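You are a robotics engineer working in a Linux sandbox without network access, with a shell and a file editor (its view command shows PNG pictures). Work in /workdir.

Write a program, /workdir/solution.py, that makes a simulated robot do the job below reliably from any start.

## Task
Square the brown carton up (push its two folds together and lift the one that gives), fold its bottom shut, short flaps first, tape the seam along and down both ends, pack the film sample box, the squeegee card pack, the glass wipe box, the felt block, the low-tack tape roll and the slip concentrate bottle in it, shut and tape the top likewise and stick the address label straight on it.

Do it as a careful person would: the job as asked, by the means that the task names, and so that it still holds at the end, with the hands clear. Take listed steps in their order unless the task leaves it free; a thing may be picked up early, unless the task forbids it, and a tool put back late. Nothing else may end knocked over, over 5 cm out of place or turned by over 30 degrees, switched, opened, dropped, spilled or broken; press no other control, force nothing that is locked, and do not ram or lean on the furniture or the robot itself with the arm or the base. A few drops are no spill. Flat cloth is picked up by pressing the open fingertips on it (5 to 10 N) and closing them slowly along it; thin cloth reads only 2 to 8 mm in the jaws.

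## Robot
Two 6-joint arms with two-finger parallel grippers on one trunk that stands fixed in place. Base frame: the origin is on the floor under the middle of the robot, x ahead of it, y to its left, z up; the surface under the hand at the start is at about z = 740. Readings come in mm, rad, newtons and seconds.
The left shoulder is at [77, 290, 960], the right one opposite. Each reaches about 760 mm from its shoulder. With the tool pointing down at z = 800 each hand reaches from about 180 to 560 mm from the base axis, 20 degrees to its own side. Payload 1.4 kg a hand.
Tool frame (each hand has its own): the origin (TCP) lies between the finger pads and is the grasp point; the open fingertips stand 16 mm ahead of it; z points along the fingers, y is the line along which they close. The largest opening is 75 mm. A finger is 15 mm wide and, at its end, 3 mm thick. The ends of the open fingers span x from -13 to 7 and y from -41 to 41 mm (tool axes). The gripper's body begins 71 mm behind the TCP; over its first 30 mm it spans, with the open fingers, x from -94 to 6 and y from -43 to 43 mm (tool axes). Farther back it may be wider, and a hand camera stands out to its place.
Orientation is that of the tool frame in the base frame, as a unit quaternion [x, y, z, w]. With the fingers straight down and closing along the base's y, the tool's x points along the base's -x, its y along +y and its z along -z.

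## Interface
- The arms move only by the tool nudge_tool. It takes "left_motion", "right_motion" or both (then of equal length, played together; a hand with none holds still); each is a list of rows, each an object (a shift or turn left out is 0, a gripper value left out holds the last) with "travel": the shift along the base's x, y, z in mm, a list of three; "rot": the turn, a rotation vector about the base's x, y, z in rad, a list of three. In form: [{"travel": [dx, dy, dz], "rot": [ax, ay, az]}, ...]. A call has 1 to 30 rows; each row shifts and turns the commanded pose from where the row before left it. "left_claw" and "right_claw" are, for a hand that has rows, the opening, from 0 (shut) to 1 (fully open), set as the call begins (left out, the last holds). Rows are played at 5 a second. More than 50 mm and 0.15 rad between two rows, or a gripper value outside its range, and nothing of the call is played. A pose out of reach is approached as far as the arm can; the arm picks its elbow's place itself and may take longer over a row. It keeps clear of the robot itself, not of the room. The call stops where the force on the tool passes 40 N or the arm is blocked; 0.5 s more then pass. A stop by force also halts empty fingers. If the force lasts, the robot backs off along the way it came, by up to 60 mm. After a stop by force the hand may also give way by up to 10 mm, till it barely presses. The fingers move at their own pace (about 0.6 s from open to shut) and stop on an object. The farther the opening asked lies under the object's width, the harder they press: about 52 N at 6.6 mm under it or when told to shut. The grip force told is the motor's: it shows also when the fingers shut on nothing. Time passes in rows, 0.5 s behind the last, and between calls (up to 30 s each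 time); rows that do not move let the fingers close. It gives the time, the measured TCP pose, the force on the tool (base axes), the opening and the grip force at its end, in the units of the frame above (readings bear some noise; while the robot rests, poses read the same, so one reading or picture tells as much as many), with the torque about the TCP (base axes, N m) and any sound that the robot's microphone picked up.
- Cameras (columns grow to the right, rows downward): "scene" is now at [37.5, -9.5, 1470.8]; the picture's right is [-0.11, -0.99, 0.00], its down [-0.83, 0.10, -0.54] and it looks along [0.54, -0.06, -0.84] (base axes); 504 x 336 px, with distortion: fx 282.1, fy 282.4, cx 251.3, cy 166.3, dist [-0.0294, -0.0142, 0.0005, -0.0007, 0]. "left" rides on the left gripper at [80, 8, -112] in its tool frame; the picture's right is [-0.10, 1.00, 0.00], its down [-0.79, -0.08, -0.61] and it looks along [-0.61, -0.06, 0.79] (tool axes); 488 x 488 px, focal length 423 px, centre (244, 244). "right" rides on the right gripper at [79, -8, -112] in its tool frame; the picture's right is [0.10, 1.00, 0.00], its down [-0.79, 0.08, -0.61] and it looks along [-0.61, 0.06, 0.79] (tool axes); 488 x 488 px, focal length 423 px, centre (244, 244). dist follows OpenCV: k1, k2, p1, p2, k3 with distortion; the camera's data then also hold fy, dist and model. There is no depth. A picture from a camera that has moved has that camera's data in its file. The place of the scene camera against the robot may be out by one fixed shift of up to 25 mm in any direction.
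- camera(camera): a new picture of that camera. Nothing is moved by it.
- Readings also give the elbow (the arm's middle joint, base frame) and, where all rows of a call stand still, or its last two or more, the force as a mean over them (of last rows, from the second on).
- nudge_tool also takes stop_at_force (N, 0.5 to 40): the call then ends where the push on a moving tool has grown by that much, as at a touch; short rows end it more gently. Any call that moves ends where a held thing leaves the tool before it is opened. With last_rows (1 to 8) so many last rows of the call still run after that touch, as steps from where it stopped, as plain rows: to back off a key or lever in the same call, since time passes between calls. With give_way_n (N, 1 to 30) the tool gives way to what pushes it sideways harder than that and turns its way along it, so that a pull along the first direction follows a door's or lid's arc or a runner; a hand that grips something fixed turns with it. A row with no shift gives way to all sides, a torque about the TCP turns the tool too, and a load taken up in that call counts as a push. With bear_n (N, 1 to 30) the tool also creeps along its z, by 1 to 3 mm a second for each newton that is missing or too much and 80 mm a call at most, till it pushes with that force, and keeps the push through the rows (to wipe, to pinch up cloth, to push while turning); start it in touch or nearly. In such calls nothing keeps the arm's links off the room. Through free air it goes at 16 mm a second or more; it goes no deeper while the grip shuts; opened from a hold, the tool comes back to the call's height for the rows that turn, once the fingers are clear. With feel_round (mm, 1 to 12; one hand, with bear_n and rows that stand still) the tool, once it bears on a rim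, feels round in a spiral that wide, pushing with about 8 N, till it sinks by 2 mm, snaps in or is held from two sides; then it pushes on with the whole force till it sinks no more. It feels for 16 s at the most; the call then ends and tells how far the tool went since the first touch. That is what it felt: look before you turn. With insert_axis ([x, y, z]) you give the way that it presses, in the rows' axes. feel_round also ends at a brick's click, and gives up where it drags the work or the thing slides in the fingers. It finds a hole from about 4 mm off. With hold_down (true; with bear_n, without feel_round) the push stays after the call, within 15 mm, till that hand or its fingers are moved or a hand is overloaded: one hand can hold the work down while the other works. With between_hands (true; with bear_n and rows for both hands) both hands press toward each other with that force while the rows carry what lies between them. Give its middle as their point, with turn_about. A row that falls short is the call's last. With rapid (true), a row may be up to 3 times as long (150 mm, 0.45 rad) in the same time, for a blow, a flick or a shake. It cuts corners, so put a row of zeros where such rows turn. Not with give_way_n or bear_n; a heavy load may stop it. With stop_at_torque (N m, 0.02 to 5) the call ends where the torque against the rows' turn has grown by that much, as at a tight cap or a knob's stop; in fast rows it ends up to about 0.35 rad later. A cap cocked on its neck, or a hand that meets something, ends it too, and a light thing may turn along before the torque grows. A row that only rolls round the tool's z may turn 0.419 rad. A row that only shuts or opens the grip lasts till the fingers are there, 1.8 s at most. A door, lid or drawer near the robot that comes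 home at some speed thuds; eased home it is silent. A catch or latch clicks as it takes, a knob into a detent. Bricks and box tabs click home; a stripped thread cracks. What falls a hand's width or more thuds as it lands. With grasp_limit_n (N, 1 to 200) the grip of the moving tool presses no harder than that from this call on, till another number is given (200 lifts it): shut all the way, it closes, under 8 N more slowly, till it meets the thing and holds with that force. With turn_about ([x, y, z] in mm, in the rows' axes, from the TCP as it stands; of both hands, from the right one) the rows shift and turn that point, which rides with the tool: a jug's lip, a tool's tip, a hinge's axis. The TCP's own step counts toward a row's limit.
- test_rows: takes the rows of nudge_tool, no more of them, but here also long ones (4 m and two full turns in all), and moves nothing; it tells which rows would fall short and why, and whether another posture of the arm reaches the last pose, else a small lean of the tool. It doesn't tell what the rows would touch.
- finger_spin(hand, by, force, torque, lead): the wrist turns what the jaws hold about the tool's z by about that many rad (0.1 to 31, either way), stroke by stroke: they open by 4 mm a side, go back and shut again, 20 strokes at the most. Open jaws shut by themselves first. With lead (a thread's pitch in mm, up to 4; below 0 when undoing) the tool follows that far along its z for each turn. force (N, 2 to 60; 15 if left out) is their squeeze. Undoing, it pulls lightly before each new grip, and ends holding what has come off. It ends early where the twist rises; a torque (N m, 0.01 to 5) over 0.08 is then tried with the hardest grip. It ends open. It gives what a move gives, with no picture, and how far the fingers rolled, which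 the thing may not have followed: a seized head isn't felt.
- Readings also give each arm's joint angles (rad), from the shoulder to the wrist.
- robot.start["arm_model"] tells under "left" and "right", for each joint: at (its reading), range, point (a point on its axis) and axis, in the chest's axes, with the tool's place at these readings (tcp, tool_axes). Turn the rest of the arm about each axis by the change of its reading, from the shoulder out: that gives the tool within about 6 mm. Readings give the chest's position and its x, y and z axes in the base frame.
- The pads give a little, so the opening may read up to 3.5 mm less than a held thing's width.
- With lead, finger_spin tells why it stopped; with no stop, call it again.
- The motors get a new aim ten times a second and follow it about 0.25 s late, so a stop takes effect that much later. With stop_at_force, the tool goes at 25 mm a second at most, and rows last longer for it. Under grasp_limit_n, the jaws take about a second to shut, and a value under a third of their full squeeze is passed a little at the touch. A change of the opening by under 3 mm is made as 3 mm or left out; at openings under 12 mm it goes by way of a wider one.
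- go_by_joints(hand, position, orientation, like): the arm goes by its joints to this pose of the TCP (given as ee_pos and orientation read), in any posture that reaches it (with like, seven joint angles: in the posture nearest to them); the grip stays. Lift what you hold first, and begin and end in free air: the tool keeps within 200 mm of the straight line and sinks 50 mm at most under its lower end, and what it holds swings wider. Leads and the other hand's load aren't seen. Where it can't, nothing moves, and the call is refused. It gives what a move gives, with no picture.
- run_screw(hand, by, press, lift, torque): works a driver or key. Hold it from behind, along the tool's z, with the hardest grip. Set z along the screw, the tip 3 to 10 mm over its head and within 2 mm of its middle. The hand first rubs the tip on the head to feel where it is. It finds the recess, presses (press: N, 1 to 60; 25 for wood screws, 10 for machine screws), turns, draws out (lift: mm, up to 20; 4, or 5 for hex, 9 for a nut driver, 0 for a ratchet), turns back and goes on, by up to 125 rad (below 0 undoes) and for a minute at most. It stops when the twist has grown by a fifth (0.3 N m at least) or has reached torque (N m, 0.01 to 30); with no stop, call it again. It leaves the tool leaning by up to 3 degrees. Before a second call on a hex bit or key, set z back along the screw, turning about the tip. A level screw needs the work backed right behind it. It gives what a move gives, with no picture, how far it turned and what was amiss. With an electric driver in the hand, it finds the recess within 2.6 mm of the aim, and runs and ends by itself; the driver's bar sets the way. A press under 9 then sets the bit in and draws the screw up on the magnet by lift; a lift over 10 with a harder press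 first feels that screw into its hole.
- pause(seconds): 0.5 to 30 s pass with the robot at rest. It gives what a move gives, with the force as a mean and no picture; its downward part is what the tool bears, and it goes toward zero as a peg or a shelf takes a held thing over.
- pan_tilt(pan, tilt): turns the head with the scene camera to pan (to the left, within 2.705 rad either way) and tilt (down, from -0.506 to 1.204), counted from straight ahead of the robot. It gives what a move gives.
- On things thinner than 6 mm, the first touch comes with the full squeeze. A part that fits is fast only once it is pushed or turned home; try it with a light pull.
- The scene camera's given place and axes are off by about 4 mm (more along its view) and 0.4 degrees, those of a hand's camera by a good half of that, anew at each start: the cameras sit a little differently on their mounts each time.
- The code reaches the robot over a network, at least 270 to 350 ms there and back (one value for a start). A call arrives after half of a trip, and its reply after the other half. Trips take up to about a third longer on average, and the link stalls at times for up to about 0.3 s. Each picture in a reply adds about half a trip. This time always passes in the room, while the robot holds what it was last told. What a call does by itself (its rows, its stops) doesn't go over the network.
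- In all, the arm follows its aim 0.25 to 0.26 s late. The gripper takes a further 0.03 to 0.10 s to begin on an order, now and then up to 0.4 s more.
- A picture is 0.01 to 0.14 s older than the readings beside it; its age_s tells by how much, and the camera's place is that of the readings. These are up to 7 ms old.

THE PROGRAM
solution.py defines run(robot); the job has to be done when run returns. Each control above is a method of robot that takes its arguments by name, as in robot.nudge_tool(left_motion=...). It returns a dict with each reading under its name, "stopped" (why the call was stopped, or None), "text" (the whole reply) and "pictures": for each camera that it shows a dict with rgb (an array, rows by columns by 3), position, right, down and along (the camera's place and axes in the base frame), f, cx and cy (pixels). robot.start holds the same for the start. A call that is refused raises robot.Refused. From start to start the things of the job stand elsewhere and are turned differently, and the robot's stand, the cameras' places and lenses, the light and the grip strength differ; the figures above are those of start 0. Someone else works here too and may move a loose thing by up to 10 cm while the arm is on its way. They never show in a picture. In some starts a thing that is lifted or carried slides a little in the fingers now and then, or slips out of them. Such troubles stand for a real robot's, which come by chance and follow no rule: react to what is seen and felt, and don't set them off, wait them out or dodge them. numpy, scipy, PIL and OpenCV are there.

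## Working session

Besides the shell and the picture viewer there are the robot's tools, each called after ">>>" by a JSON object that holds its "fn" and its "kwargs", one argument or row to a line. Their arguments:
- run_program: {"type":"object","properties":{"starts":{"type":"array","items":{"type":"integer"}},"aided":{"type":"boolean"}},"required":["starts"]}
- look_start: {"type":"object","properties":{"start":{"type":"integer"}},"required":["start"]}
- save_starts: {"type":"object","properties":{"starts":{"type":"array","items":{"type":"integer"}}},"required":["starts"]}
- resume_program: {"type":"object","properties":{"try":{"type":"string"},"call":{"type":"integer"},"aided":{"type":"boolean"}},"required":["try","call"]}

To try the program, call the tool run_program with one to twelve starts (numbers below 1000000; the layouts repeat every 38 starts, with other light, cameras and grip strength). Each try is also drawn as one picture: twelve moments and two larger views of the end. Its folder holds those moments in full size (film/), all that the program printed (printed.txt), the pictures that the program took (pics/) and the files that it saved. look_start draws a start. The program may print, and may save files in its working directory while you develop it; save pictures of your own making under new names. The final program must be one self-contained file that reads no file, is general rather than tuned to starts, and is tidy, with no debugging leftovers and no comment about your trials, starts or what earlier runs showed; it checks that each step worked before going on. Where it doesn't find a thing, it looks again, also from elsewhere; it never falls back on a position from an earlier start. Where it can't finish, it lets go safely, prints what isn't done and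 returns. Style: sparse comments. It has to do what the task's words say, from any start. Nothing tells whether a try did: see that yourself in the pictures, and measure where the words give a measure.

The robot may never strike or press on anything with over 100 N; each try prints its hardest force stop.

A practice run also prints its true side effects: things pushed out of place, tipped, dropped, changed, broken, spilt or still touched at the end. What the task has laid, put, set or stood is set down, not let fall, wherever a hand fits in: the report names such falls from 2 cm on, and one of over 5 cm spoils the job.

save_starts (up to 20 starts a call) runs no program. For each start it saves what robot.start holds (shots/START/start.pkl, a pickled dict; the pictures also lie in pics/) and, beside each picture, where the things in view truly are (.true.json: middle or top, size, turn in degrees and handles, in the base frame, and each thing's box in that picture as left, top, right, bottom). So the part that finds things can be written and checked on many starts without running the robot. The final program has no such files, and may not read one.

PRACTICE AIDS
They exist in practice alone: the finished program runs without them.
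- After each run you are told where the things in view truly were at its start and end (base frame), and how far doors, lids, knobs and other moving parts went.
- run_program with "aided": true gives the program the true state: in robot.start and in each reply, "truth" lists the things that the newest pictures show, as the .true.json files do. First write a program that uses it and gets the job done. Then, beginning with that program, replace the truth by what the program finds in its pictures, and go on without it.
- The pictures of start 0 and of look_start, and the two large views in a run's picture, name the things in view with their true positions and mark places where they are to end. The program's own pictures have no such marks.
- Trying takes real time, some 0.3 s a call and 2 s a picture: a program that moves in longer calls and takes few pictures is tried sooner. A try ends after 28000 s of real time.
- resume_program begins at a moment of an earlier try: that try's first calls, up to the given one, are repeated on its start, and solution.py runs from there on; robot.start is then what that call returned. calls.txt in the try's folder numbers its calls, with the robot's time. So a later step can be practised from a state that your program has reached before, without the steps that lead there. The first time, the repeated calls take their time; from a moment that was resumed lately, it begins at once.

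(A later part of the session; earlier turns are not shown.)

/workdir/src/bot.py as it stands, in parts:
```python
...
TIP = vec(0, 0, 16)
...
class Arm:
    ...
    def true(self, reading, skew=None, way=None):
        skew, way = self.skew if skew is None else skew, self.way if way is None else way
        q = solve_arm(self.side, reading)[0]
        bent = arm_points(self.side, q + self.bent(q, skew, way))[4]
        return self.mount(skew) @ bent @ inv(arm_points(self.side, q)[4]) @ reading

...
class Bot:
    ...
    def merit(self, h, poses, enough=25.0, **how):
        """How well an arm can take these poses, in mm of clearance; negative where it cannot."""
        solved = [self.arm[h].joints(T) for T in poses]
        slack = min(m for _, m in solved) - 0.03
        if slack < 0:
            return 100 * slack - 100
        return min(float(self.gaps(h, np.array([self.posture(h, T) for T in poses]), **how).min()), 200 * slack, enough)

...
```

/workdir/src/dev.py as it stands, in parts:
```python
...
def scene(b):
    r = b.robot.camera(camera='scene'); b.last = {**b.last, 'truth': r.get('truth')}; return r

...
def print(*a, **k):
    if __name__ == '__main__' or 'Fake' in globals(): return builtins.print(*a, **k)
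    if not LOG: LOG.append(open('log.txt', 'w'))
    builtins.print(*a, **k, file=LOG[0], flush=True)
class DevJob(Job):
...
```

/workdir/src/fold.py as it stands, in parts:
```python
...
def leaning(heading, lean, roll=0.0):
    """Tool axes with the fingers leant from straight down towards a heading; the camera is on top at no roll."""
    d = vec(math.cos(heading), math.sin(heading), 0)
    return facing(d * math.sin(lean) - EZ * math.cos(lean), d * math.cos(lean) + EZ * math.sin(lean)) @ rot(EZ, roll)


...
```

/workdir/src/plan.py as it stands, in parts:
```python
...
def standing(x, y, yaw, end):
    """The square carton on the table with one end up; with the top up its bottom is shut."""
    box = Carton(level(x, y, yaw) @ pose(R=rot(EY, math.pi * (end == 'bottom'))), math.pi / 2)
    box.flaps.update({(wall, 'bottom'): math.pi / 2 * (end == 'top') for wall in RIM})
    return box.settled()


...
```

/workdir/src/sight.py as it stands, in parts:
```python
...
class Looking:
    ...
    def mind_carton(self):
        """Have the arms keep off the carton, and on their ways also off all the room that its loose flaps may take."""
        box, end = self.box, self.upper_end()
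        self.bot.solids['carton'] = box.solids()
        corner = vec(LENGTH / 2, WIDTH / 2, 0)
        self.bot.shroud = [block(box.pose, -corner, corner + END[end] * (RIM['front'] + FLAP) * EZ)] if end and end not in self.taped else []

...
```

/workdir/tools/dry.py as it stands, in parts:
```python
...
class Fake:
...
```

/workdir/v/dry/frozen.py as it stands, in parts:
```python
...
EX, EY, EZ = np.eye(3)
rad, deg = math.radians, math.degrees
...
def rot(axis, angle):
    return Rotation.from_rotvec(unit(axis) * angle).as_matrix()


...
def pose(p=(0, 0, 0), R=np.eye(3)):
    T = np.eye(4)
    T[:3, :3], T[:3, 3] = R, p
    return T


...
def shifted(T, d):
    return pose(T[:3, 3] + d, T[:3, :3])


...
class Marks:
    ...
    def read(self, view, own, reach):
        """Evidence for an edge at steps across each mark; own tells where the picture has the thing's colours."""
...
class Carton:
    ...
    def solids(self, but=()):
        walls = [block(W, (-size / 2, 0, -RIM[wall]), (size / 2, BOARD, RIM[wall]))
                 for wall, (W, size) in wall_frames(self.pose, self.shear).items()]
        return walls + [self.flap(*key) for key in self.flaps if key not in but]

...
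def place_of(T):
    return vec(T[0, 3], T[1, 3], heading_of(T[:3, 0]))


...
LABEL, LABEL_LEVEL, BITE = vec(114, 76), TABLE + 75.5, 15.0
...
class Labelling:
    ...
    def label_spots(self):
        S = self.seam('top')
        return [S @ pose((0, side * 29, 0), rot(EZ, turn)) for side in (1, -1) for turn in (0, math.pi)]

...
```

```bash
cd /workdir; cat src/tape.py; python3 - <<'E'
import json,glob
for s in range(38):
    t=json.load(open(glob.glob(f'shots/{s}/pics/*scene.true.json')[0]))
    if s==0: print([ (x.get('name'), list(x.keys())) for x in (t if isinstance(t,list) else t['things'])][:3])
    for x in (t if isinstance(t,list) else t['things']):
        if 'label' in x['name'] and 'feed' not in x['name'] and 'disp' not in x['name']: print(s,x['name'],x.get('middle') or x.get('top'),x.get('turn_deg') or x.get('turn'),end=' | ')
E
```

```text
# ---------------------------------------------------------------- taping

ROLL, ROLLER, ROLLER_RADIUS = vec(38, 9, 0), vec(142, -50, -1), 12.0
GUN_LEVEL = TABLE + 29
GUN_SOLIDS = [((-16, -45, -29), (92, 63, 29)), ((-153, -30, -15), (-16, -8, 15)), ((85, -63, -29), (154, -15, 25))]
GUN_BALLS = np.array([(38 + 30 * math.cos(a), 9 + 30 * math.sin(a), 0, 30) for a in np.arange(6) * math.pi / 3]
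                     + [(x, -19, 0, 17) for x in (-140, -110, -80, -50, -25)]
                     + [(x, y, z, 15) for x, y in ((140, -48), (112, -42), (85, -40)) for z in (-14, 12)])
FIRST_GRIP = pose((-68, -19, -6), facing(-EZ, -EX))
WORK_GRIP = pose((-50, -19, -6), facing(-EZ, EX))
END_ROLL, TAIL, LEAN_IN, LEAN_OUT = LENGTH / 2 + BOARD + ROLLER_RADIUS, 58.0, -20.0, 44.0


def gun_at(S, s, z, lean):
    """The gun with its roller's axis at (s, z) over the seam S and its handle leant forward by lean."""
    x, y = vec(-math.sin(lean), 0, -math.cos(lean)), vec(-math.cos(lean), 0, math.sin(lean))
    return S @ pointed((s, 0, z), np.column_stack([x, y, np.cross(x, y)]), ROLLER)


def gun_balls(grip):
    return np.c_[apply(inv(grip), GUN_BALLS[:, :3]), GUN_BALLS[:, 3]]


def gun_solids(G):
    return [block(G, *corners) for corners in GUN_SOLIDS]


class Taping:
    def gun_lies(self, G):
        self.gun, self.bot.solids['gun'] = G, gun_solids(G)

    def find_gun(self):
        before = place_of(self.gun)
        x = self.confirm('right', lambda x: gun_shape(level(*x, GUN_LEVEL)), gun_colours, before, (6, 6, 0.05))
        if x is not None:
            self.gun_lies(level(*x, GUN_LEVEL))
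        return x is not None and norm((x - before) * (1, 1, 100)) < 20

    def gun_merit(self, G, grip):
        return self.bot.merit('right', [G @ grip, shifted(G @ grip, 60 * EZ)], skip=['arm', 'gun', 'table'], opening=60)

    def grip_gun(self, grip):
        """Take the gun by its handle; False if it was not where it should be."""
        b, arm = self.bot, self.bot.arm['right']
        self.alone('right', shifted(self.gun @ grip, 60 * EZ), claw={'right': 60})
        b.settle('right')
        if not self.find_gun():
            return False
        b.move(right=shifted(self.gun @ grip, 30 * EZ), speed=80)
        b.move(right=self.gun @ grip, speed=80)
        b.settle('right', within=2, tries=1)
        b.move(claw={'right': 0}, rest=3)
        self.note('gun gripped w%.1f' % b.width('right')) #DEV
        if abs(b.width('right') - 21.5) > 3 or norm(b.error('right')) > 10:
            b.move(claw={'right': 60}, rest=2)
            b.move(right=shifted(self.gun @ grip, 60 * EZ))
            return False
        arm.load, arm.holds = (4.3, apply(inv(grip), (20, 0, 0))), gun_balls(grip)
        del b.solids['gun']
        b.move(right=shifted(self.gun @ grip, 45 * EZ), speed=60)
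        return True

    def lay_gun(self, G, grip):
        b, arm = self.bot, self.bot.arm['right']
        b.travel(right=shifted(G @ grip, 45 * EZ), speed=160)
        b.move(right=shifted(G @ grip, 22 * EZ), speed=80)
        b.settle('right', within=2.5, tries=1)
        b.move(right=G @ grip, speed=40)
        arm.load, arm.holds = (0.0, np.zeros(3)), np.zeros((0, 4))
        b.move(right=G @ grip, rest=1)
        b.move(claw={'right': 60}, rest=2)
        b.move(right=shifted(G @ grip, 60 * EZ), speed=120)
        self.gun_lies(G)

    def gun_spots(self):
        """Places near the gun's own from which it can be taken the other way round."""
        others = [s for name, group in self.bot.solids.items() if name != 'gun' for s in group]
        for turn, dx, dy in itertools.product(range(35, 96, 10), (-80, -50, -20, 10), (-90, -60, -30, 0, 30)):
            G = shifted(turned(self.gun_home, EZ, rad(turn), apply(self.gun_home, ROLL)), (dx, dy, 0))
            points = beads(gun_solids(G), 25)[:, :3]
            room = min(distances(points, others).min() - 25, self.on_table(points) + 15, self.off_work(gun_solids(G)), 20)
            if room > -5:
                yield min(room, self.gun_merit(G, FIRST_GRIP), self.gun_merit(G, WORK_GRIP)) - 0.03 * (turn + norm((dx + 50, dy + 30))), turn, dx, dy, G

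    def take_gun(self):
        """Get the gun into the hand ready for taping, turning it on the table first if need be."""
        for _ in range(8):
            if self.gun_merit(self.gun, WORK_GRIP) > 0:
                if self.grip_gun(WORK_GRIP):
                    return
            elif self.grip_gun(FIRST_GRIP):
                self.gun_home = self.gun if self.gun_home is None else self.gun_home
                self.lay_gun(self.choose(self.gun_spots(), 'turn the tape gun', -8)[-1], FIRST_GRIP)
        raise Trouble('could not take the tape gun')

    def return_gun(self):
        for _ in range(5):
            if abs(twist(inv(self.gun_home) @ self.gun) * (1, 1, 1, 150, 150, 150)).max() < 15:
                return
            if self.grip_gun(FIRST_GRIP):
                self.lay_gun(self.gun_home, FIRST_GRIP)
                self.find_gun()
        raise Trouble('could not put the tape gun back')

    def seam(self, end):
        """Frame on the shut flaps: x along the seam from right to left, z up."""
        B = self.box.pose
        x = unit(B[:3, 0] * (1, 1, 0))
        x = x * np.sign(x @ (-0.4, 1, 0))
        return pose(apply(B, (0, 0, END[end] * (RIM['front'] + BOARD))), np.column_stack([x, np.cross(EZ, x), EZ]))

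    def tape_path(self, S):
        marks = ((-165, -40, LEAN_IN), (-END_ROLL, -TAIL, LEAN_IN), (-END_ROLL, 0, LEAN_IN), (0, 12, 0),
                 (105, 12, LEAN_OUT - 12), (END_ROLL, -TAIL, LEAN_OUT), (END_ROLL + 30, -TAIL, LEAN_OUT - 20))
        return [gun_at(S, s, z, rad(lean)) @ WORK_GRIP for s, z, lean in marks]

    def seam_hold(self, S, z):
        return S @ pointed((55, 0, z), leaning(math.pi, rad(40), math.pi))

    def side_hold(self, S):
        """Where the left hand can bear on the carton while the gun goes down the far end."""
        b = self.bot
        gun = b.arm['right'].balls(np.array([b.posture('right', T) for T in self.tape_path(S)[4:]]), 22)
        for s, heading, lean, roll in itertools.product((-60, 0, 60), (90, 120, 150), (35, 55), (180, 120)):
            T = S @ pointed((s, -50, 0), leaning(rad(heading), rad(lean), rad(roll)))
            poses = [shifted(T, 12 * EZ), shifted(T, 45 * EZ)]
            score = b.merit('left', poses, skip=['arm', 'carton'], opening=0)
            if score > 0:
                score = min(score, ball_gaps(gun, b.arm['left'].balls(b.posture('left', T), 0)).min() - 10)
            yield score - 0.02 * (abs(s) + lean), s, heading, lean, roll, T

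    def roll_to(self, S, s, z, lean, force, speed=35.0):
        """Run the roller to a place, bearing on the carton with a force given in the seam's axes."""
        b = self.bot
        goal, push = gun_at(S, s, z, rad(lean)) @ WORK_GRIP, S[:3, :3] @ force
        b.move(right=goal, press={'right': push}, speed=speed, spin=0.35, least=3)
        miss = self.roller(S) - (s, 0, z)
        free = np.asarray(force) == 0
        if abs(miss[free]).max() > 3:
            b.move(right=shifted(goal, -S[:3, :3] @ np.clip(miss * free, -10, 10)), speed=30)
        self.rep(S, (s, z)) #DEV

    def roller(self, S):
        return apply(inv(S) @ self.bot.at('right') @ inv(WORK_GRIP), ROLLER)

    def tape(self, end):
        b, box = self.bot, self.box
        S = self.seam(end)
        b.arm['right'].contact = apply(inv(WORK_GRIP), ROLLER)
        b.travel(right=self.tape_path(S)[0], left=self.seam_hold(S, 80), claw={'left': 64}, speed=180)
        b.settle('left')
        b.move(left=self.seam_hold(S, 38), speed=60)
        b.move(left=self.seam_hold(S, 20), press={'left': -10 * EZ}, speed=30)
        b.move(left=self.seam_hold(S, 0), press={'left': -16 * EZ}, claw={'left': 26}, speed=18)
        for wall in RIM:
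            box.flaps[wall, end] = rad(90)
        self.survey()
        self.ck('held') #DEV
        S = self.seam(end)
        b.move(right=gun_at(S, -END_ROLL - 14, -TAIL, rad(LEAN_IN)) @ WORK_GRIP, speed=60)
        b.settle('right')
        self.roll_to(S, -END_ROLL, -TAIL, LEAN_IN, (0, 0, 0), speed=20)
        self.roll_to(S, -END_ROLL, -TAIL, LEAN_IN, (5.5, 0, 0))
        self.roll_to(S, -END_ROLL, -25, LEAN_IN, (5.5, 0, 0))
        self.roll_to(S, -END_ROLL, -9, LEAN_IN, (4.5, 0, 0), speed=15)
        self.roll_to(S, -END_ROLL, -9, LEAN_IN, (0, 0, 0))
        b.move(right=[gun_at(S, s, z, rad(LEAN_IN)) @ WORK_GRIP for s, z in ((-END_ROLL - 3, 8), (-119, 17))], speed=30)
        self.roll_to(S, -106, 14, LEAN_IN, (0, 0, 0), speed=20)
        self.roll_to(S, -106, 12, LEAN_IN, (0, 0, -6))
        self.roll_to(S, -50, 12, -8, (0, 0, -7))
        self.roll_to(S, 8, 12, 0, (0, 0, -9))
        b.move(press={'left': np.zeros(3)}, least=3)
        b.move(left=shifted(b.aim('left'), S[:3, :3] @ (30, 0, 50)), speed=80)
        b.travel(left=self.aside('left'), claw={'left': 0})
        self.roll_to(S, 60, 12, 18, (0, 0, -7))
        self.roll_to(S, 104, 12, LEAN_OUT - 12, (0, 0, -5.5), speed=25)
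        self.survey()
        *_, hold = self.choose(self.side_hold(S), 'hold the carton')
        b.travel(left=shifted(hold, 45 * EZ))
        b.move(left=hold, speed=50)
        b.move(press={'left': -15 * EZ}, least=4)
        self.ck('side') #DEV
        self.roll_to(S, 104, 12, LEAN_OUT - 12, (0, 0, 0))
        b.move(right=[gun_at(S, s, z, rad(LEAN_OUT)) @ WORK_GRIP for s, z in ((121, 15), (END_ROLL + 4, 6))], speed=30)
        self.roll_to(S, END_ROLL + 2, -10, LEAN_OUT, (0, 0, 0), speed=20)
        self.roll_to(S, END_ROLL, -10, LEAN_OUT, (-4.5, 0, 0))
        self.roll_to(S, END_ROLL, -TAIL, LEAN_OUT, (-5.5, 0, 0), speed=25)
        self.ck('down') #DEV
        self.cut(S)
        self.taped.add(end)
        self.resurvey([box])

    def cut(self, S):
        b = self.bot
        b.heard = ''
        for lean in (36, 29, 22, 15):
            self.roll_to(S, END_ROLL + 0.4 * (LEAN_OUT - lean), -TAIL, lean, (-3, 0, 0))
            if 'snap' in b.heard:
                break
        self.roll_to(S, END_ROLL + 25, -TAIL, lean, (0, 0, 0))
        b.move(press={'left': np.zeros(3)}, least=3)
        b.move(left=shifted(b.aim('left'), 50 * EZ), right=gun_at(S, END_ROLL + 40, -TAIL + 30, rad(lean)) @ WORK_GRIP, speed=60)
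        b.arm['right'].contact = TIP
        b.travel(left=self.aside('left'))
        self.lay_gun(self.gun, WORK_GRIP)
[('brown carton', ['name', 'centre', 'size', 'yaw', 'tilt', 'foot_top_z']), ('film sample box', ['name', 'centre', 'size', 'yaw', 'tilt', 'foot_top_z', 'box']), ('brown carton inside', ['name', 'top', 'size', 'yaw'])]
0 address label None None | 3 address label None None | 4 address label None None | 5 address label None None | 6 address label None None | 7 address label None None | 8 address label None None | 10 address label None None | 11 address label None None | 14 address label None None | 17 address label None None | 18 address label None None | 20 address label None None | 21 address label None None | 22 address label None None | 23 address label None None | 35 address label None None | 
```

```bash
cd /workdir; cat tools/dry.py; cat src/dev.py | cut -c1-220
```

```text
"""dry.py LAYOUT|CKFILE : run solution.py against a kinematic fake with perfect sight"""
import sys,glob,os
exec(compile(open(os.environ.get('SOL','/workdir/solution.py')).read(),os.environ.get('SOL','/workdir/solution.py'),'exec'))
def layout(s):
    T={}
    for c in ('left','right','scene'): T.update({x['name']:x for x in json.load(open('/workdir/shots/%d/pics/000_%s.true.json'%(s,c)))['things']})
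    if 'brown carton' not in T:
        i=T.get('brown carton inside')
        if i: a=rad(i['yaw']); c=vec(*i['top'][:2])+45*vec(-math.sin(a),math.cos(a))
        else:
            i=T['brown carton back wall']; a=heading_of(i['axis'])+math.pi/2; c=vec(*i['centre'][:2])-150*vec(math.cos(a),math.sin(a))
        T['brown carton']=dict(centre=[*c,742],yaw=deg(wrap(a)))
    c=T['brown carton']['centre']
    T.setdefault('red tape gun',dict(centre=[c[0]+24,c[1]-431,769],yaw=0)); T.setdefault('address label',dict(centre=[c[0]+185,c[1]-320,815],yaw=-90))
    for g in all_goods(): T.setdefault(g.name,dict(centre=[c[0]+60,520,750],yaw=0))
    return T
class Fake:
    fake=True; Refused=RuntimeError
    def __init__(s,arg): s.start=pickle.load(open('/workdir/shots/15/start.pkl','rb')); s.t=0; s.n=0; s.arg=arg; s.claw={}; s.w=0; s.firm=False
    def setup(s,j):
        s.b=b=j.bot; s.j=j; s.held={}
        def survey(*a,**k): j.box.__dict__.update(j.box.settled().__dict__); j.mind_carton(); return True
        def confirm(h,shape,colours,x,spread): return np.array(x,float)
        j.survey=survey; j.confirm=confirm; j.take_stock=j.retire; j.find_flat=survey; j.begin=j.retire
        if not s.arg.isdigit(): j.restore(s.arg); b.last=s.reply(0); return
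        T=layout(int(s.arg)); W=pickle.load(open('/workdir/v/fixed.pkl','rb'))[int(s.arg)]
        c=T['brown carton']; j.box=lying(*place_of(level(*c['centre'][:2],rad(c['yaw']))@pose((75,0,0)))); survey()
        px=(W['poster'][0][0]@pose(-W['poster'][0][1]*(1,0,1)))[0,3] if W['poster'] else 690; py=c['centre'][1]+20
        j.bounds=np.array([(max(185,px-462),-700),(px+270,py+590)]); b.solids['poster']=[block(level(px,py,0)@pose(R=rot(EY,0.52)),(0,-217,0),(124,217,334))]
        c=T['red tape gun']; j.gun_lies(level(*c['centre'][:2],rad(c['yaw']),GUN_LEVEL))
        c=T['address label']; j.label_lies(level(*c['centre'][:2],rad(c['yaw']+90),LABEL_LEVEL))
        for g in j.goods: c=T[g.name]; j.place_good(g,level(*c['centre'][:2],rad(c['yaw'])))
    def reply(s,dt):
        s.t+=dt; s.n+=1; r={**s.start,'time_s':s.t,'stopped':None,'text':''}
        for h,a in s.b.arm.items():
            T=arm_points(h,a.joints(a.aim)[0])[4]; r[h+'_ee_pos']=T[:3,3]; r[h+'_orientation']=Rotation.from_matrix(T[:3,:3]).as_quat(); r[h+'_width']=s.width(h,a)
        return r
    def width(s,h,a):
        w=s.claw.get(h,a.opening); j=s.j; p=a.aim[:3,3]
        if w>0: s.held.pop(h,None); return w
        if h not in s.held:
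            near=[(distances(p[None],[g.solid()])[0]+(0 if s.firm else 99),g.size[1]-1.5) for g in j.goods]+[(distances(p[None],gun_solids(j.gun))[0],21.8),(distances(p[None],j.box.solids())[0]-3,3.0)]
            d,x=min(near); s.held[h]=x if d<8 else 0
        return s.held[h]
    def nudge_tool(s,**k):
        s.claw.update({h:75*k[h+'_claw'] for h in SIDES if h+'_claw' in k}); s.firm=k.get('grasp_limit_n',25 if s.firm else 200)<200
        return s.reply(0.9+0.2*len(k.get('left_motion') or k['right_motion']))
    def pause(s,seconds): return s.reply(seconds)
    def pan_tilt(s,**k): return s.reply(1)
if __name__=='__main__':
  for a in sys.argv[1:]:
    F=Fake(a); t=time.time(); print('==',a)
    try: F.until=os.environ.get('U'); run(F)
    except Trouble as e: print('TROUBLE',e,'after',F.j.done[-1:])
    print('dry: %d calls, %.0f s sim, %.1f s cpu'%(F.n,F.t,time.time()-t))


import time, json, sys, pickle
np.set_printoptions(precision=1, suppress=True, linewidth=200)
T0 = time.time()
QUIET = [False]
def _log(self, hands):
    L = self.last
    for h in hands:
        if QUIET[0]: break
        T = self.at(h); a = self.aim(h)
        print('  [%.1f] %s p%s e%s r%s F%s w%.1f' % (L['time_s'], h[0], T[:3, 3].round(0).astype(int), (T[:3, 3] - a[:3, 3]).round(1), np.degrees(rotvec(T @ inv(a))).round(0).astype(int), self.push(h), L[h + '_width']))
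    extra = [l for l in L['text'].split('\n') if not any(l.startswith(k) for k in ('time_s', 'left_', 'right_', 'chest', 'head pan', 'left joints', 'right joints'))]
    extra = [l for l in extra if l and not l.startswith('stops so far')]
    if VERBOSE[0] > 1: print('RAW', ' '.join('%s lead %s F%s' % (h[0], (self.arm[h].sent[:3, 3] - self.reading(h)[:3, 3]).round(), L[h + '_contact_force']) for h in SIDES))
    if L['stopped'] or extra: print('   >> [%.1f]' % L['time_s'], ' / '.join(extra)[:300])
Bot.log = _log
def things(r):
    t = r.get('truth') or []
    t = t['things'] if isinstance(t, dict) else t
    return {x['name']: x for x in t}
def snap(b, cam='scene', note='', show='carton'):
    r = b.robot.camera(camera=cam)
    T = things(r); o = []
    for n, x in T.items():
        if any(k in n for k in show.split(',')) and 'inside' not in n:
            n = n.replace('brown carton ', '').replace(' flap', '').replace('bottom', 'B').replace('top', 'T')
            if 'now' in x: o.append('%s %d' % (n, x['now']) + (' c%s' % [int(a) for a in x['centre']] if 'wall' in n else ''))
            else: o.append('%s %s y%d t%d' % (n, [int(a) for a in x['centre']], x['yaw'], x['tilt']))
    print('SNAP', cam, note, 'wall %.0f' % (time.time() - T0), '; '.join(o))
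    return r
NCALL = [0]
class Counted:
    def __init__(s, r): s.r = r; s.start = r.start; s.Refused = r.Refused
    def __getattr__(s, n):
        f = getattr(s.r, n)
        def g(**k):
            NCALL[0] += 1
            return f(**k)
        return g
def devbot(robot, start=None):
    import os
    robot = Counted(robot)
    b = Bot(robot); S = robot.start
    if robot.start['time_s'] > 0:
        import glob
        c = []
        for f in glob.glob('/workdir/ck/%s_*.pkl' % start):
            t, x = map(float, os.path.basename(f)[:-4].split('_')[1:3])
            if -0.3 < S['time_s'] - t < 1.6 and abs(x - S['left_ee_pos'][0]) < 1.5: c.append((-os.path.getmtime(f), f))
        key = min(c)[1][9:]
        b.arm, b.memo = pickle.load(open('/workdir/' + key, 'rb'))
        b.arm = {h: Arm.__new__(Arm) for h in SIDES} if False else {h: _arm(d) for h, d in b.arm.items()}
    else:
        b.memo = {}
        S = pickle.load(open('/workdir/v/skew.pkl', 'rb'))
        for h in SIDES:
            b.arm[h].skew = S[str(start), h]; b.resync(h)
    b.start = start; b.solids = b.memo.setdefault('solids', {})
    return b
def _arm(d):
    a = Arm.__new__(Arm); a.opening, a.holds = 0.0, np.zeros((0, 4)); a.__dict__.update(d); return a
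def ck(b, note=''):
    L = b.last
    pickle.dump(({h: a.__dict__ for h, a in b.arm.items()}, b.memo), open('/workdir/ck/%s_%.1f_%.1f.pkl' % (b.start, L['time_s'], L['left_ee_pos'][0]), 'wb'))
    print('CK', note, L['time_s'], 'call +%d' % NCALL[0])
def tip(p, R): return pose(np.asarray(p, float) - R @ vec(0, 0, 16), R)
def live(b, keys='wall'):
    T = things(b.last); o = []
    for n, x in T.items():
        if any(k in n for k in keys.split(',')) and 'inside' not in n:
            n = n.replace('brown carton ', '').replace(' flap', '').replace('bottom', 'B').replace('top', 'T')
            if 'now' in x: o.append('%s %d' % (n, x['now']) + (' c%s' % [int(a) for a in x['centre']] if 'wall' in n else ''))
            else: o.append('%s %s y%d t%d' % (n, [int(a) for a in x['centre']], x['yaw'], x['tilt']))
    return '; '.join(o)
def true_carton(r):
    T = things(r); i = T['brown carton inside']
    return i
CAM = {'left': pose((80, 8, -112), np.column_stack([unit([-0.10, 1, 0]), unit(np.cross([-0.61, -0.06, 0.79], [-0.10, 1, 0])), unit([-0.61, -0.06, 0.79])])),
       'right': pose((79, -8, -112), np.column_stack([unit([0.10, 1, 0]), unit(np.cross([-0.61, 0.06, 0.79], [0.10, 1, 0])), unit([-0.61, 0.06, 0.79])]))}
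def look(h, target, d, dist, up):
    """tool pose so that the camera looks along d at target; 'up' = where picture top points"""
    d = unit(d); y = -unit(np.asarray(up, float) - d * np.dot(up, d)); C = pose(np.asarray(target, float) - d * dist, np.column_stack([np.cross(y, d), y, d]))
    U, _, V = np.linalg.svd(CAM[h][:3, :3])
    return C @ turned(np.eye(4), EX, rad(-6)) @ inv(pose(CAM[h][:3, 3], U @ V))
def save_view(b, h, name):
    r = b.robot.camera(camera=h); p = dict(r['pictures'][h]); v = View(p)
    if h in SIDES: P = b.at(h) @ inv(b.reading(h)) @ v.pose @ small(b.arm[h].skew[16:22])
    else: P = v.pose
    pickle.dump((p, P, {k: b.at(k) for k in SIDES}, things(r)), open(name + '.pkl', 'wb'))
    return r
def gun_true(r):
    g = [x for n, x in things(r).items() if 'gun' in n]
    return pose(g[0]['centre'], rot(EZ, rad(g[0]['yaw']))) if g else None
def gunpose(B, s, z, lam):
    x = vec(-math.sin(lam), 0, -math.cos(lam)); y = vec(-math.cos(lam), 0, math.sin(lam)); R = np.column_stack([x, y, np.cross(x, y)])
    return B @ pose(vec(s, 0, z) - R @ vec(142, -50, 0), R)
def extra(b):
    return [l for l in b.last['text'].split('\n') if not any(l.startswith(k) for k in ('time_s', 'left_', 'right_', 'chest', 'head pan', 'left joints', 'right joints'))]
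def box_true(r):
    """box frame: x to right wall, z to top, y to front wall; shear angle"""
    T = things(r); w = [x['now'] for n, x in T.items() if n.endswith(('left wall', 'right wall'))] + [180 - x['now'] for n, x in T.items() if n.endswith('back wall')]
    th = rad(np.mean(w)) if w else rad(88); c, s = 75 * math.cos(th), 75 * math.sin(th)
    M = dict(front=(-c, s + 1.75), back=(c, -s - 1.75), left=(-111.75, 0), right=(111.75, 0)); P = []; Q = []
    for n, x in T.items():
        k = n.split()[2:]
        if n == 'brown carton': P.append((*M['front'], 0)); Q.append(x['centre'])
        elif n == 'brown carton inside': P.append((-c, s - 74.2, -45)); Q.append(x['top'])
        elif n.startswith('brown') and k[-1] == 'wall': P.append((*M[k[0]], 0)); Q.append(x['centre'])
        elif n.startswith('brown') and k[-1] == 'flap':
            P.append((*M[k[0]], (50.5 if k[0] in ('front', 'back') else 46.8) * (1 if k[1] == 'top' else -1))); Q.append(x['pivot'])
    if len(P) < 3: return None, th
    P, Q = np.array(P), np.array(Q); U, S, V = np.linalg.svd((Q - Q.mean(0)).T @ (P - P.mean(0)))
    if S[1] < 500: return None, th
    R = U @ np.diag([1, 1, np.linalg.det(U @ V)]) @ V
    return pose(Q.mean(0) - R @ P.mean(0), R), th
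def boxline(b, r=None):
    r = r or b.last; B, th = box_true(r)
    f = ' '.join('%s%s%d' % (n.split()[2][0].upper(), n.split()[3][0], x['now']) for n, x in sorted(things(r).items(), key=lambda a: a[0].split()[::-1]) if n.endswith('flap') and abs(x['now']) >= 2)
    if B is None: return 'nobox ' + f
    return 'box %d,%d,%d yaw%.0f%s sh%.0f %s' % (*B[:3, 3], deg(math.atan2(B[1, 0], B[0, 0])), (' z%.2f,%.2f,%.2f' % tuple(B[:3, 2])) * int(abs(B[2, 2]) < 0.9995), deg(th), f)
def state(b, note=''):
    print(note, '%.0fs' % b.last['time_s'], boxline(b), '|', ' '.join('%s e%d,%d,%d F%d,%d,%d' % (h[0], *b.error(h).round(), *b.push(h).round()) for h in SIDES), b.last['stopped'] or '')
def scene(b):
    r = b.robot.camera(camera='scene'); b.last = {**b.last, 'truth': r.get('truth')}; return r

def true_world(b, start=None):
    T = {}
    for c in ('scene', 'left', 'right'): T.update({x['name']: x for x in json.load(open('/workdir/shots/%d/pics/000_%s.true.json' % (b.start, c)))['things']})
    T.update(things(b.last))
    for n, x in T.items():
        if 'size' in x and 'centre' in x and not n.startswith('brown'):
            b.solids[n] = [(pose(x['centre'], rot(EZ, rad(x['yaw']))), vec(*x['size']) / 2)]
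    if b.start == 15:
        b.solids['poster'] = [block(np.eye(4), (720, -180, 740), (950, 240, 1010))]
        b.solids.setdefault('label feeder', [block(pose((656, -285, 777)), (-85, -60, -37), (60, 60, 40))])
        b.solids.setdefault('red tape gun', [(pose((475, -390, 769)), vec(160, 70, 29))])
    see_box(b)
def see_box(b):
    B, th = box_true(b.last)
    if B is not None:
        T = things(b.last); A = b.memo.setdefault('flaps', {})
        A.update({tuple(n.split()[2:4]): rad(x['now']) for n, x in T.items() if n.endswith('flap')})
        c = Carton(B, th); c.flaps.update(A); b.solids['carton'] = c.solids()
    return B, th

VERBOSE = [0]
import builtins
LOG = []
def print(*a, **k):
    if __name__ == '__main__' or 'Fake' in globals(): return builtins.print(*a, **k)
    if not LOG: LOG.append(open('log.txt', 'w'))
    builtins.print(*a, **k, file=LOG[0], flush=True)
class DevJob(Job):
    def __init__(s, robot):
        s.fake = type(robot).__name__ == 'Fake'; QUIET[0] = True
        robot = robot if s.fake else Counted(robot)
        Job.__init__(s, robot); s.gauge = np.eye(4); s.shots = 0; s.T = {}
        S = robot.start
        if s.fake: return robot.setup(s)
        if S['time_s'] > 0:
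            import glob, os
            c = []
            for f in glob.glob('/workdir/runs/*/ck_*.pkl'):
                t, x, y = map(float, os.path.basename(f)[:-4].split('_')[1:4])
                if -0.5 < S['time_s'] - t < 15 and abs(x - S['left_joint angles'][0]) < 0.01 and abs(y - S['right_ee_pos'][0]) < 1.5: c.append((abs(S['time_s'] - t) // 2, -os.path.getmtime(f), f))
            print('resume', min(c)[2]); s.restore(min(c)[2])
    def restore(s, f):
        d = pickle.load(open(f, 'rb')); b = s.bot
        for h in SIDES: b.arm[h].__dict__.update(d['arm'][h])
        b.solids = d['solids']; s.__dict__.update(d['job']); s.box = Carton(None, 0); s.box.__dict__.update(d['box']); s.mind_carton()
        for g, e in zip(s.goods, d['goods']): g.pose = e['pose']; g.__dict__.update({k: v for k, v in e.items() if k not in g.__dict__})
    def ck(s, t=''):
        if s.fake: return print('CK', t, '%.0fs' % s.bot.last['time_s'], 'cpu %.0f' % time.process_time())
        b = s.bot; L = b.last
        d = dict(arm={h: a.__dict__ for h, a in b.arm.items()}, solids=b.solids, box=s.box.__dict__, goods=[g.__dict__ for g in s.goods], job={k: v for k, v in s.__dict__.items() if k not in ('bot', 'box', 'goods', 'fake
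        pickle.dump(d, open('ck_%.1f_%.3f_%.1f_%s.pkl' % (L['time_s'], L['left_joint angles'][0], L['right_ee_pos'][0], t.replace(' ', '-')), 'wb'))
        print('CK', t, '%.0fs' % L['time_s'], 'call +%d' % NCALL[0], 'cpu %.0f' % time.process_time())
    def saw(s, name, v):
        if s.fake: return
        s.shots += 1; s.T.update(things(s.bot.last))
        pickle.dump(dict(rgb=v.rgb.astype(np.uint8), open=np.packbits(v.open > 0), pose=v.pose, focal=v.focal, centre=v.centre, dist=v.dist, truth=things(s.bot.last), gauge=s.gauge, name=name,
                         box=s.box and dict(s.box.__dict__), taped=s.taped, at={h: s.bot.at(h) for h in SIDES}, w={h: s.bot.width(h) for h in SIDES}, gun=s.gun), open('v%03d.pkl' % s.shots, 'wb'))
    def calibrated(s, S):
        c = s.T.get('brown carton'); print('cal', [round(e.left) for _, _, e in S], s.scene_error[:3], len(s.places))
        if c:
            t = level(*c['centre'][:2], rad(c['yaw'])) @ pose((75, 0, 0)); m = place_of(s.box.pose)
            s.gauge = pose(np.r_[m[:2] - t[:2, 3], 0]); print('gauge', s.gauge[:2, 3], deg(wrap(m[2] - rad(c['yaw']))))
    def truebox(s):
        B, th = box_true(s.bot.last)
        return (None, th) if B is None else (s.gauge @ B, th)
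    def surveyed(s, v, box, share, cov, sup):
        B, th = s.truebox(); o = 'survey v%d %.0fs %.2f %.2f %d at %d,%d,%d y%d sh%d' % (s.shots, s.bot.last['time_s'], share, cov, sup, *box.pose[:3, 3], deg(heading_of(box.pose[:3, 0])), deg(box.shear))
        T = things(s.bot.last); fl = {k: deg(a) for k, a in box.flaps.items()}
        if B is not None: o += ' | err %s r%s sh%.0f' % ((box.pose[:3, 3] - B[:3, 3]).round().astype(int), np.degrees(rotvec(box.pose @ inv(B))).round().astype(int), deg(box.shear - th))
        for k, a in fl.items():
            x = T.get('brown carton %s %s flap' % k)
            if k[1] not in s.taped and (abs(a) > 4 or x and abs(x['now']) > 4): o += ' %s%s%d/%s' % (k[0][0].upper(), k[1][0], a, '%d' % x['now'] if x else '?')
        print(o)
    def confirmed(s, v, parts, share, cov): print('   confirm v%d %.2f %.2f' % (s.shots, share, cov), np.concatenate(corners_of(parts)).mean(0).round())
    def stocked(s, g, P, v):
        x = s.T.get(g.name)
        print('   stock v%d' % s.shots, g.name[:5], '%.2f' % v.score, 'MISSING' if P is None else P[:2, 3].round().astype(int), '' if P is None or not x else 'err %s %.0f' % ((P[:2, 3] - apply(s.gauge, x['centre'])[:2]).
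    def rep(s, S, t):
        if not s.fake: print('  roll', t, s.roller(S).round(0), 'F', (s.bot.push('right') @ S[:3, :3]).round(0), boxline(s.bot)[:22])
    def tipnote(s): s.note('tips')
    def shot(s, t, h='right'):
        if s.fake: return
        b = s.bot; s.look(h); x = things(b.last).get('address label'); print(t, 'v%d' % s.shots, 'e', b.error(h).round(), 'F', b.push(h).round(), 'w', b.width(h), x and (x['centre'], x['yaw'], x['tilt'], x['foot_top_z'])
    def note(s, t):
        if not s.fake: state(s.bot, '   ' + t + ''.join(' %s%s' % (h[0], np.round(s.bot.last[h + '_contact_force']).astype(int)) for h in SIDES) * VERBOSE[0])
```

```bash
cd /workdir; cat > tools/labelmap.py <<'E'
import sys; sys.argv=sys.argv[:1]
src=open('/workdir/tools/dry.py').read().split("if __name__=='__main__':")[0]; exec(src)
def grip(pitch,roll,psi): return pose((BITE-LABEL[0]/2,0,0),leaning(0,rad(90-pitch),rad(roll))@rot(EY,rad(psi)))@pose(-TIP)
for s in range(38):
    F=Fake(str(s)); j=DevJob(F); b=j.bot
    for g in j.goods: del b.solids[g.name]
    j.taped={'top','bottom'}
    box=standing(414,-85,rad(143),'top'); box.flaps.update({k:math.pi/2 for k in box.flaps}); j.box=box; j.mind_carton()
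    o=[]
    for roll in (90,-90):
      for psi in (-45,-30,-15,0,15,30,45):
        tk=max((b.merit('right',[T,T@pose((0,0,-45)),shifted(T,50*EZ)],skip=['arm','fingers'],opening=24),-p) for p in (10,20,30,40) for T in [j.label@grip(p,roll,psi)])
        ld=max((b.merit('right',[T,T@pose((0,0,-40)),shifted(T,50*EZ)],skip=['arm','fingers'],opening=0),k) for k,g in enumerate(j.label_spots()) for T in [shifted(g@grip(35,roll,psi),3*EZ)])
        o.append((tk,ld))
    if s==0: print('laid',[(round(l[0]),l[1]) for t,l in o])
    print(s,(place_of(j.label)*(1,1,57.3)).round(),' '.join('%4d/%2d'%(t[0],-t[1]) for t,l in o))
E
python3 tools/labelmap.py
```

```text
laid [(2, 1), (11, 1), (15, 3), (14, 1), (-117, 1), (-119, 0), (-148, 0), (2, 0), (-114, 0), (-161, 1), (-177, 0), (-204, 3), (-162, 3), (-131, 1)]
0 [ 630. -435.    0.] -128/10    4/20   25/30   25/20   25/20   25/20   19/40   25/20   25/30   25/40   25/40   12/40   -3/40  -19/30
1 [ 680. -285.    0.]   17/40   25/40   25/30   25/40   25/40   22/40   11/40   12/40   19/40   25/40   25/40   12/40   -3/40  -17/40
2 [ 630. -335.    0.]   -4/20   25/40   25/30   25/30   18/40   13/40    4/40    2/40   15/40   25/40   25/40   12/40   -3/40  -17/40
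3 [ 784. -308.   -9.]   25/30   25/20   25/10   25/20   25/20    4/20 -149/10   10/20   25/20   25/20   25/30   25/30   25/40    0/30
4 [ 630. -385.    0.]   -5/10   25/20   25/20   25/20   25/20   25/40   18/40   25/30   25/40   25/30   25/40   12/40   -3/40  -19/40
5 [ 530. -385.    0.] -157/40    0/20   25/30   25/30   25/30   25/20    5/30  -13/20   25/30   25/40   25/40   12/40   -3/40  -17/40
6 [ 545. -377.   -3.] -110/10   11/30   25/40   25/30   25/30   12/30  -10/40   -8/20    2/20   25/40   25/40   12/40   -3/40  -19/40
7 [ 530. -435.    0.] -179/40 -100/10   22/20   25/30   25/30   25/30   21/20   24/30   25/30   25/40   25/40   12/40   -3/40  -17/40
8 [ 637. -379.    4.] -115/10   21/20   25/20   25/20   25/20   25/30   17/40   25/40   25/40   25/20   25/30   25/30   25/40   17/40
9 [ 574. -303.    0.]   -4/20   25/40   20/30   -3/20  -21/40  -24/40  -22/40  -13/10  -10/40   11/40   25/40   12/40   -3/40  -17/40
10 [ 560. -321.   -9.]   21/40   25/30   20/40   -4/20  -18/40  -24/40  -25/40 -108/10  -10/40   11/40   25/40   12/40   -3/40  -19/40
11 [ 610. -419.    2.] -150/10   -1/20   23/40   25/40   25/40   25/40   19/40   25/40   25/40   25/40   25/40   12/40    0/40  -15/40
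12 [ 513. -348.    0.] -134/10    5/30   25/30   25/30   25/30    6/40  -14/40  -15/40    5/30   25/40   25/40   12/40   -3/40  -17/40
13 [ 580. -324.    0.]  -18/10   25/40   25/30   14/40   -2/40  -18/30  -21/40  -11/20  -10/40   11/40   25/40   12/40   -3/40  -17/40
14 [ 589. -400.  -14.]   25/40   25/20   25/20   25/20   25/30   25/40   18/40    3/10   25/40   25/40   25/40   12/40   -3/40  -18/40
15 [ 630. -285.    0.]   17/40   25/40   22/40   12/40   -3/40  -14/40   -8/40  -17/20    0/40   12/40   25/40   12/40   -3/40  -17/40
16 [ 659. -443.    0.] -117/10    4/20   25/30   25/20   25/20   25/10   20/30   25/20   25/30   25/40   25/40   12/40   -3/40  -19/20
17 [ 735. -216.  -18.]   24/40   25/30   25/40   25/30   25/30 -128/10 -242/20 -185/40 -101/10    1/20   16/40   17/40    7/40   -6/40
18 [ 563. -246.   -3.]   19/40    0/40  -13/40  -19/40  -24/40  -25/40  -30/40 -128/10  -19/30    0/40   17/40   22/40    1/40  -18/40
19 [ 608. -233.    0.]   13/40   -1/40   -9/40  -19/40  -23/40  -24/40  -30/40  -34/10  -10/40    4/40   19/40   12/40   -3/40  -17/40
20 [ 580. -385.    0.] -118/10    5/30   25/30   25/30   25/20   18/40    0/40   -4/40   17/40   25/40   25/40   12/40   -3/40  -17/40
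21 [ 580. -385.    0.] -118/10   22/20   25/20   25/30   25/20   18/40    0/40   -4/40   17/40   25/30   25/20   25/20   18/40    0/40
22 [ 680. -435.    0.] -104/10    8/30   25/30   25/20   25/20   25/10   20/30   25/10   25/30   25/40   25/40   12/40   -3/40  -19/20
23 [ 580. -235.    0.]    8/40   -6/40  -13/40  -19/40  -23/30  -25/40  -30/40 -103/10  -21/40   -8/40   13/40   12/40   -3/40  -17/40
24 [ 563. -291.    0.]    5/30   25/40   14/30   -9/20  -19/30  -24/40  -30/40  -11/20  -10/40   11/40   25/40   12/40   -3/40  -17/40
25 [ 689. -268.    0.]   16/40   22/40   25/40   25/40   23/40   19/40    8/40   11/30   18/40   25/40   25/40   13/40    0/40  -15/40
26 [ 591. -247.    0.]   17/40   -2/40  -13/40  -19/40  -23/30  -25/40  -30/40  -34/10  -10/40    4/40   25/40   12/40   -3/40  -17/40
27 [ 663. -374.    0.]  -18/10   25/40   25/30   25/20   25/20   25/40   19/40   25/30   25/30   25/40   25/40   12/40   -3/40  -17/40
28 [ 517. -273.    0.]    4/30   25/40   25/30    3/30  -21/20  -23/30  -30/40 -107/10  -10/40   11/40   25/40   12/40   -3/40  -17/40
29 [ 589. -422.    0.] -148/10    4/20   25/30   25/20   25/20   25/20   19/40   20/40   25/30   25/40   25/40   12/40   -3/40  -17/40
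30 [ 695. -444.    0.] -104/10    8/30   25/30   25/10   25/10   25/10   21/20   25/10   25/30   25/40   25/40   12/40   -3/40  -25/10
31 [ 568. -334.    0.]  -18/10   25/40   25/30   25/30    3/40  -24/40  -25/40  -14/20  -10/40   14/40   25/40   12/40   -3/40  -17/40
32 [ 585. -332.    0.]  -18/10   23/40   25/40   22/40    4/40  -20/40  -12/40   -3/10   -6/40   11/40   25/40   12/40    0/40  -14/40
33 [ 594. -267.    0.]   17/40   12/40   -6/40  -18/20  -23/30  -24/40  -24/40  -34/10  -10/40   11/40   25/40   12/40   -3/40  -17/40
34 [ 637. -378.    0.]  -18/10   17/40   25/30   25/20   25/20   25/40   18/40   25/30   25/40   25/40   25/40   12/40   -3/40  -17/40
35 [ 580. -335.    0.]  -18/10   23/40   25/40   24/40    6/40  -21/10  -15/40  -11/20   -8/40   12/40   25/40   12/40   -3/40  -19/40
36 [ 630. -235.    0.]   17/40   10/40   -1/40  -12/40  -17/40  -24/40  -22/40  -36/10  -10/40   11/40   25/40   12/40   -3/40  -17/40
37 [ 622. -407.    0.] -111/10    6/30   25/30   25/20   25/20   25/20   19/40   25/20   25/40   25/40   25/40   12/40   -3/40  -17/40
```

```bash
cd /workdir; cat src/turn.py; sed -n 40,75p src/fold.py
```

```text
# ---------------------------------------------------------------- moving the carton

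class Turning:
    def clasps(self, path, spot, axis):
        """Ways to hold the carton between two fingertips on a line through spot, along a path of poses."""
        b, box = self.bot, self.box
        half = (LENGTH * axis[0] + WIDTH * axis[1]) / 2 + BOARD
        marks = path[::max(1, (len(path) - 1) // 3)]
        rooms = [{'carton': [(T @ inv(box.pose) @ P, size) for P, size in box.solids()]} for T in marks]
        side = np.sign(sum(T[:3, :3] @ axis for T in marks) @ (-0.2, 1, 0))

        def tips(h, poses, lean, off, roll, gap):
            n = axis * side * SIGN[h]
            return [pointed(apply(T, spot + n * (half + gap)), leaning(heading_of(T[:3, :3] @ -n) + rad(off), rad(lean), rad(roll))) for T in poses]

        def options(h):
            for way in itertools.product((20, 35, 50, 65, 75), (0, -20, 20, -40, 40), range(-180, 180, 30)):
                score = 25.0
                for T, room in zip(tips(h, marks, *way, 0), rooms):
                    score = min(score, b.merit(h, [T], skip=['arm', 'fingers'], opening=0, instead=room)) if score > 0 else score
                if score > 0:
                    score = min(score, b.merit(h, tips(h, [path[0], path[-1]], *way, 30), skip=['arm', 'carton'], opening=0) + 10)
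                yield score - 0.04 * abs(way[1]) + 0.03 * way[0], way
        best = {h: max(options(h), key=lambda o: o[0]) for h in SIDES}
        self.clasp_note = best #DEV
        return min(score for score, _ in best.values()), lambda h, poses, gap: tips(h, poses, *best[h][1], gap)

    def lead(self, path, tips, force, speed):
        b = self.bot

        def squeeze(T, f):
            inward = {h: unit(tips(h, [T], 0)[0][:3, 3] - tips(h, [T], 1)[0][:3, 3]) for h in SIDES}
            return {h: f * inward[h] for h in SIDES}
        b.travel(**{h: tips(h, path[:1], 30)[0] for h in SIDES}, claw={'left': 0, 'right': 0})
        b.move(**{h: tips(h, path[:1], 12) for h in SIDES}, speed=60)
        b.settle(*SIDES)
        b.move(**{h: tips(h, path[:1], 2) for h in SIDES}, speed=25)
        b.move(press=squeeze(path[0], force), least=8)
        self.note('clasped') #DEV
        done = 0
        for done in range(2, len(path), 2):
            part = path[done - 1:done + 1]
            stop = b.move(**{h: tips(h, part, 2) for h in SIDES}, press=squeeze(part[-1], force), speed=speed)
            self.tipnote() #DEV
            if stop or norm(b.error('left') - b.error('right')) > 30:
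                break
        b.move(press=squeeze(path[done], 0), least=8)
        b.move(**{h: tips(h, [path[done]], 30) for h in SIDES}, speed=50)
        self.resurvey([self.box.moved(T) for T in (path[-1], path[0], path[done])])

    def tumble(self, veer):
        """Poses in which the carton is lifted by a pivot, swings over on it and is set down on a long wall; and that pivot."""
        B = self.box.pose
        ahead = B[:3, 1] * np.sign(B[:3, 1] @ (1, 0.5, 0))
        pivot, path = B[:3, 3] - 50 * ahead - 5 * EZ, []
        for angle, on, up in ((0, 0, 0), (10, 6, 20), (20, 12, 37), (30, 18, 50), (40, 24, 59), (55, 30, 66), (65, 55, 50), (75, 75, 28), (90, 85, 5)):
            T = turned(turned(B, np.cross(EZ, ahead), rad(angle), pivot), EZ, veer * min(angle / 55, 1), pivot)
            path.append(shifted(T, on * rot(EZ, veer) @ ahead + up * EZ))
        return path, apply(inv(B), pivot)

    def lay_down(self):
        """Tip the carton, which stands on its top flaps, away from the robot onto a long wall."""
        for last in (False, True):
            ways = [(*self.clasps(path, pivot, EX), path) for path, pivot in map(self.tumble, (rad(-15), rad(-30)))]
            if last or max(way[0] for way in ways) > 6:
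                break
            self.bring(vec(max(430, self.bounds[0, 0] + 115), -80, rad(122)))
        tips, path = self.choose(ways, 'lay the carton down', -4)
        self.lead(path, tips, 11.0, 35)

    def move_box(self, goal):
        """Slide the standing carton to another place between two fingertips."""
        B = self.box.pose
        path = [blend(B, goal, t) for t in np.linspace(0, 1, 5)]
        step = abs((goal[:3, 3] - B[:3, 3]) @ B[:3, :3])
        ways = [(*self.clasps(path, spot, axis), axis) for spot, axis in ((vec(0, 45, 0), EX), (vec(0, -45, 0), EX), (vec(0, 0, 0), EY))]
        tips, = self.choose([(score + 10 * (step @ axis) / (norm(step) + 1), tips) for score, tips, axis in ways], 'move the carton')
        self.lead(path, tips, 7.0, 40)
        best = max((o for o in options if o[0] >= least), key=lambda o: o[0] - 4 * self.tried[name(o)], default=None)
        if best is None:
            print('   best', max([o[0] for o in options], default=None)) #DEV
            raise Trouble('found no way to ' + what)
        self.tried[name(best)] += 1
        print('   choose', what, [round(float(a), 1) if isinstance(a, float) else a for a in best if isinstance(a, (int, float, str))]) #DEV
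        return best[1:]

    def aside(self, h):
        return pose((210, SIGN[h] * 470, 1010), facing((0.25, 0, -1), -EX))

    def alone(self, h, T, **how):
        """Bring one hand to T with the other out of its way."""
        b, o = self.bot, OTHER[h]
        near = b.gaps(h, b.posture(h, T), skip=[*b.solids, 'table'])[0] < 90
        b.travel(**{h: T}, **({o: self.aside(o)} if near else {}), **how)

    def together(self, **how):
        try:
            self.bot.travel(**how)
        except Trouble:
            self.bot.travel(left=self.aside('left'))
            self.bot.travel(**how)

    def pinches(self, end, goals):
        """Ways to pinch the upper flap at one end of the lying carton and to stand it at one of the (cost, pose) goals."""
        b, box = self.bot, self.box
        wall = max(LONG, key=lambda w: box.crease(w, end)[2, 3])

        def pinch(tilt, slant, along, side):
            return box.crease(wall, end, -tilt) @ pose((along, BOARD / 2, 55), facing((math.sin(slant), 0, -math.cos(slant)), side * EX))

        def way(start, goal):
            inward = -(goal @ inv(box.pose) @ box.crease(wall, end))[:3, 1]
            A, B = shifted(start, 45 * EZ), shifted(goal, 30 * EZ + 25 * inward)
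            return [shifted(blend(A, B, t), 45 * math.sin(math.pi * t) * EZ) for t in np.linspace(0, 1, 9)] + [shifted(goal, 12 * EZ + 18 * inward)]
```

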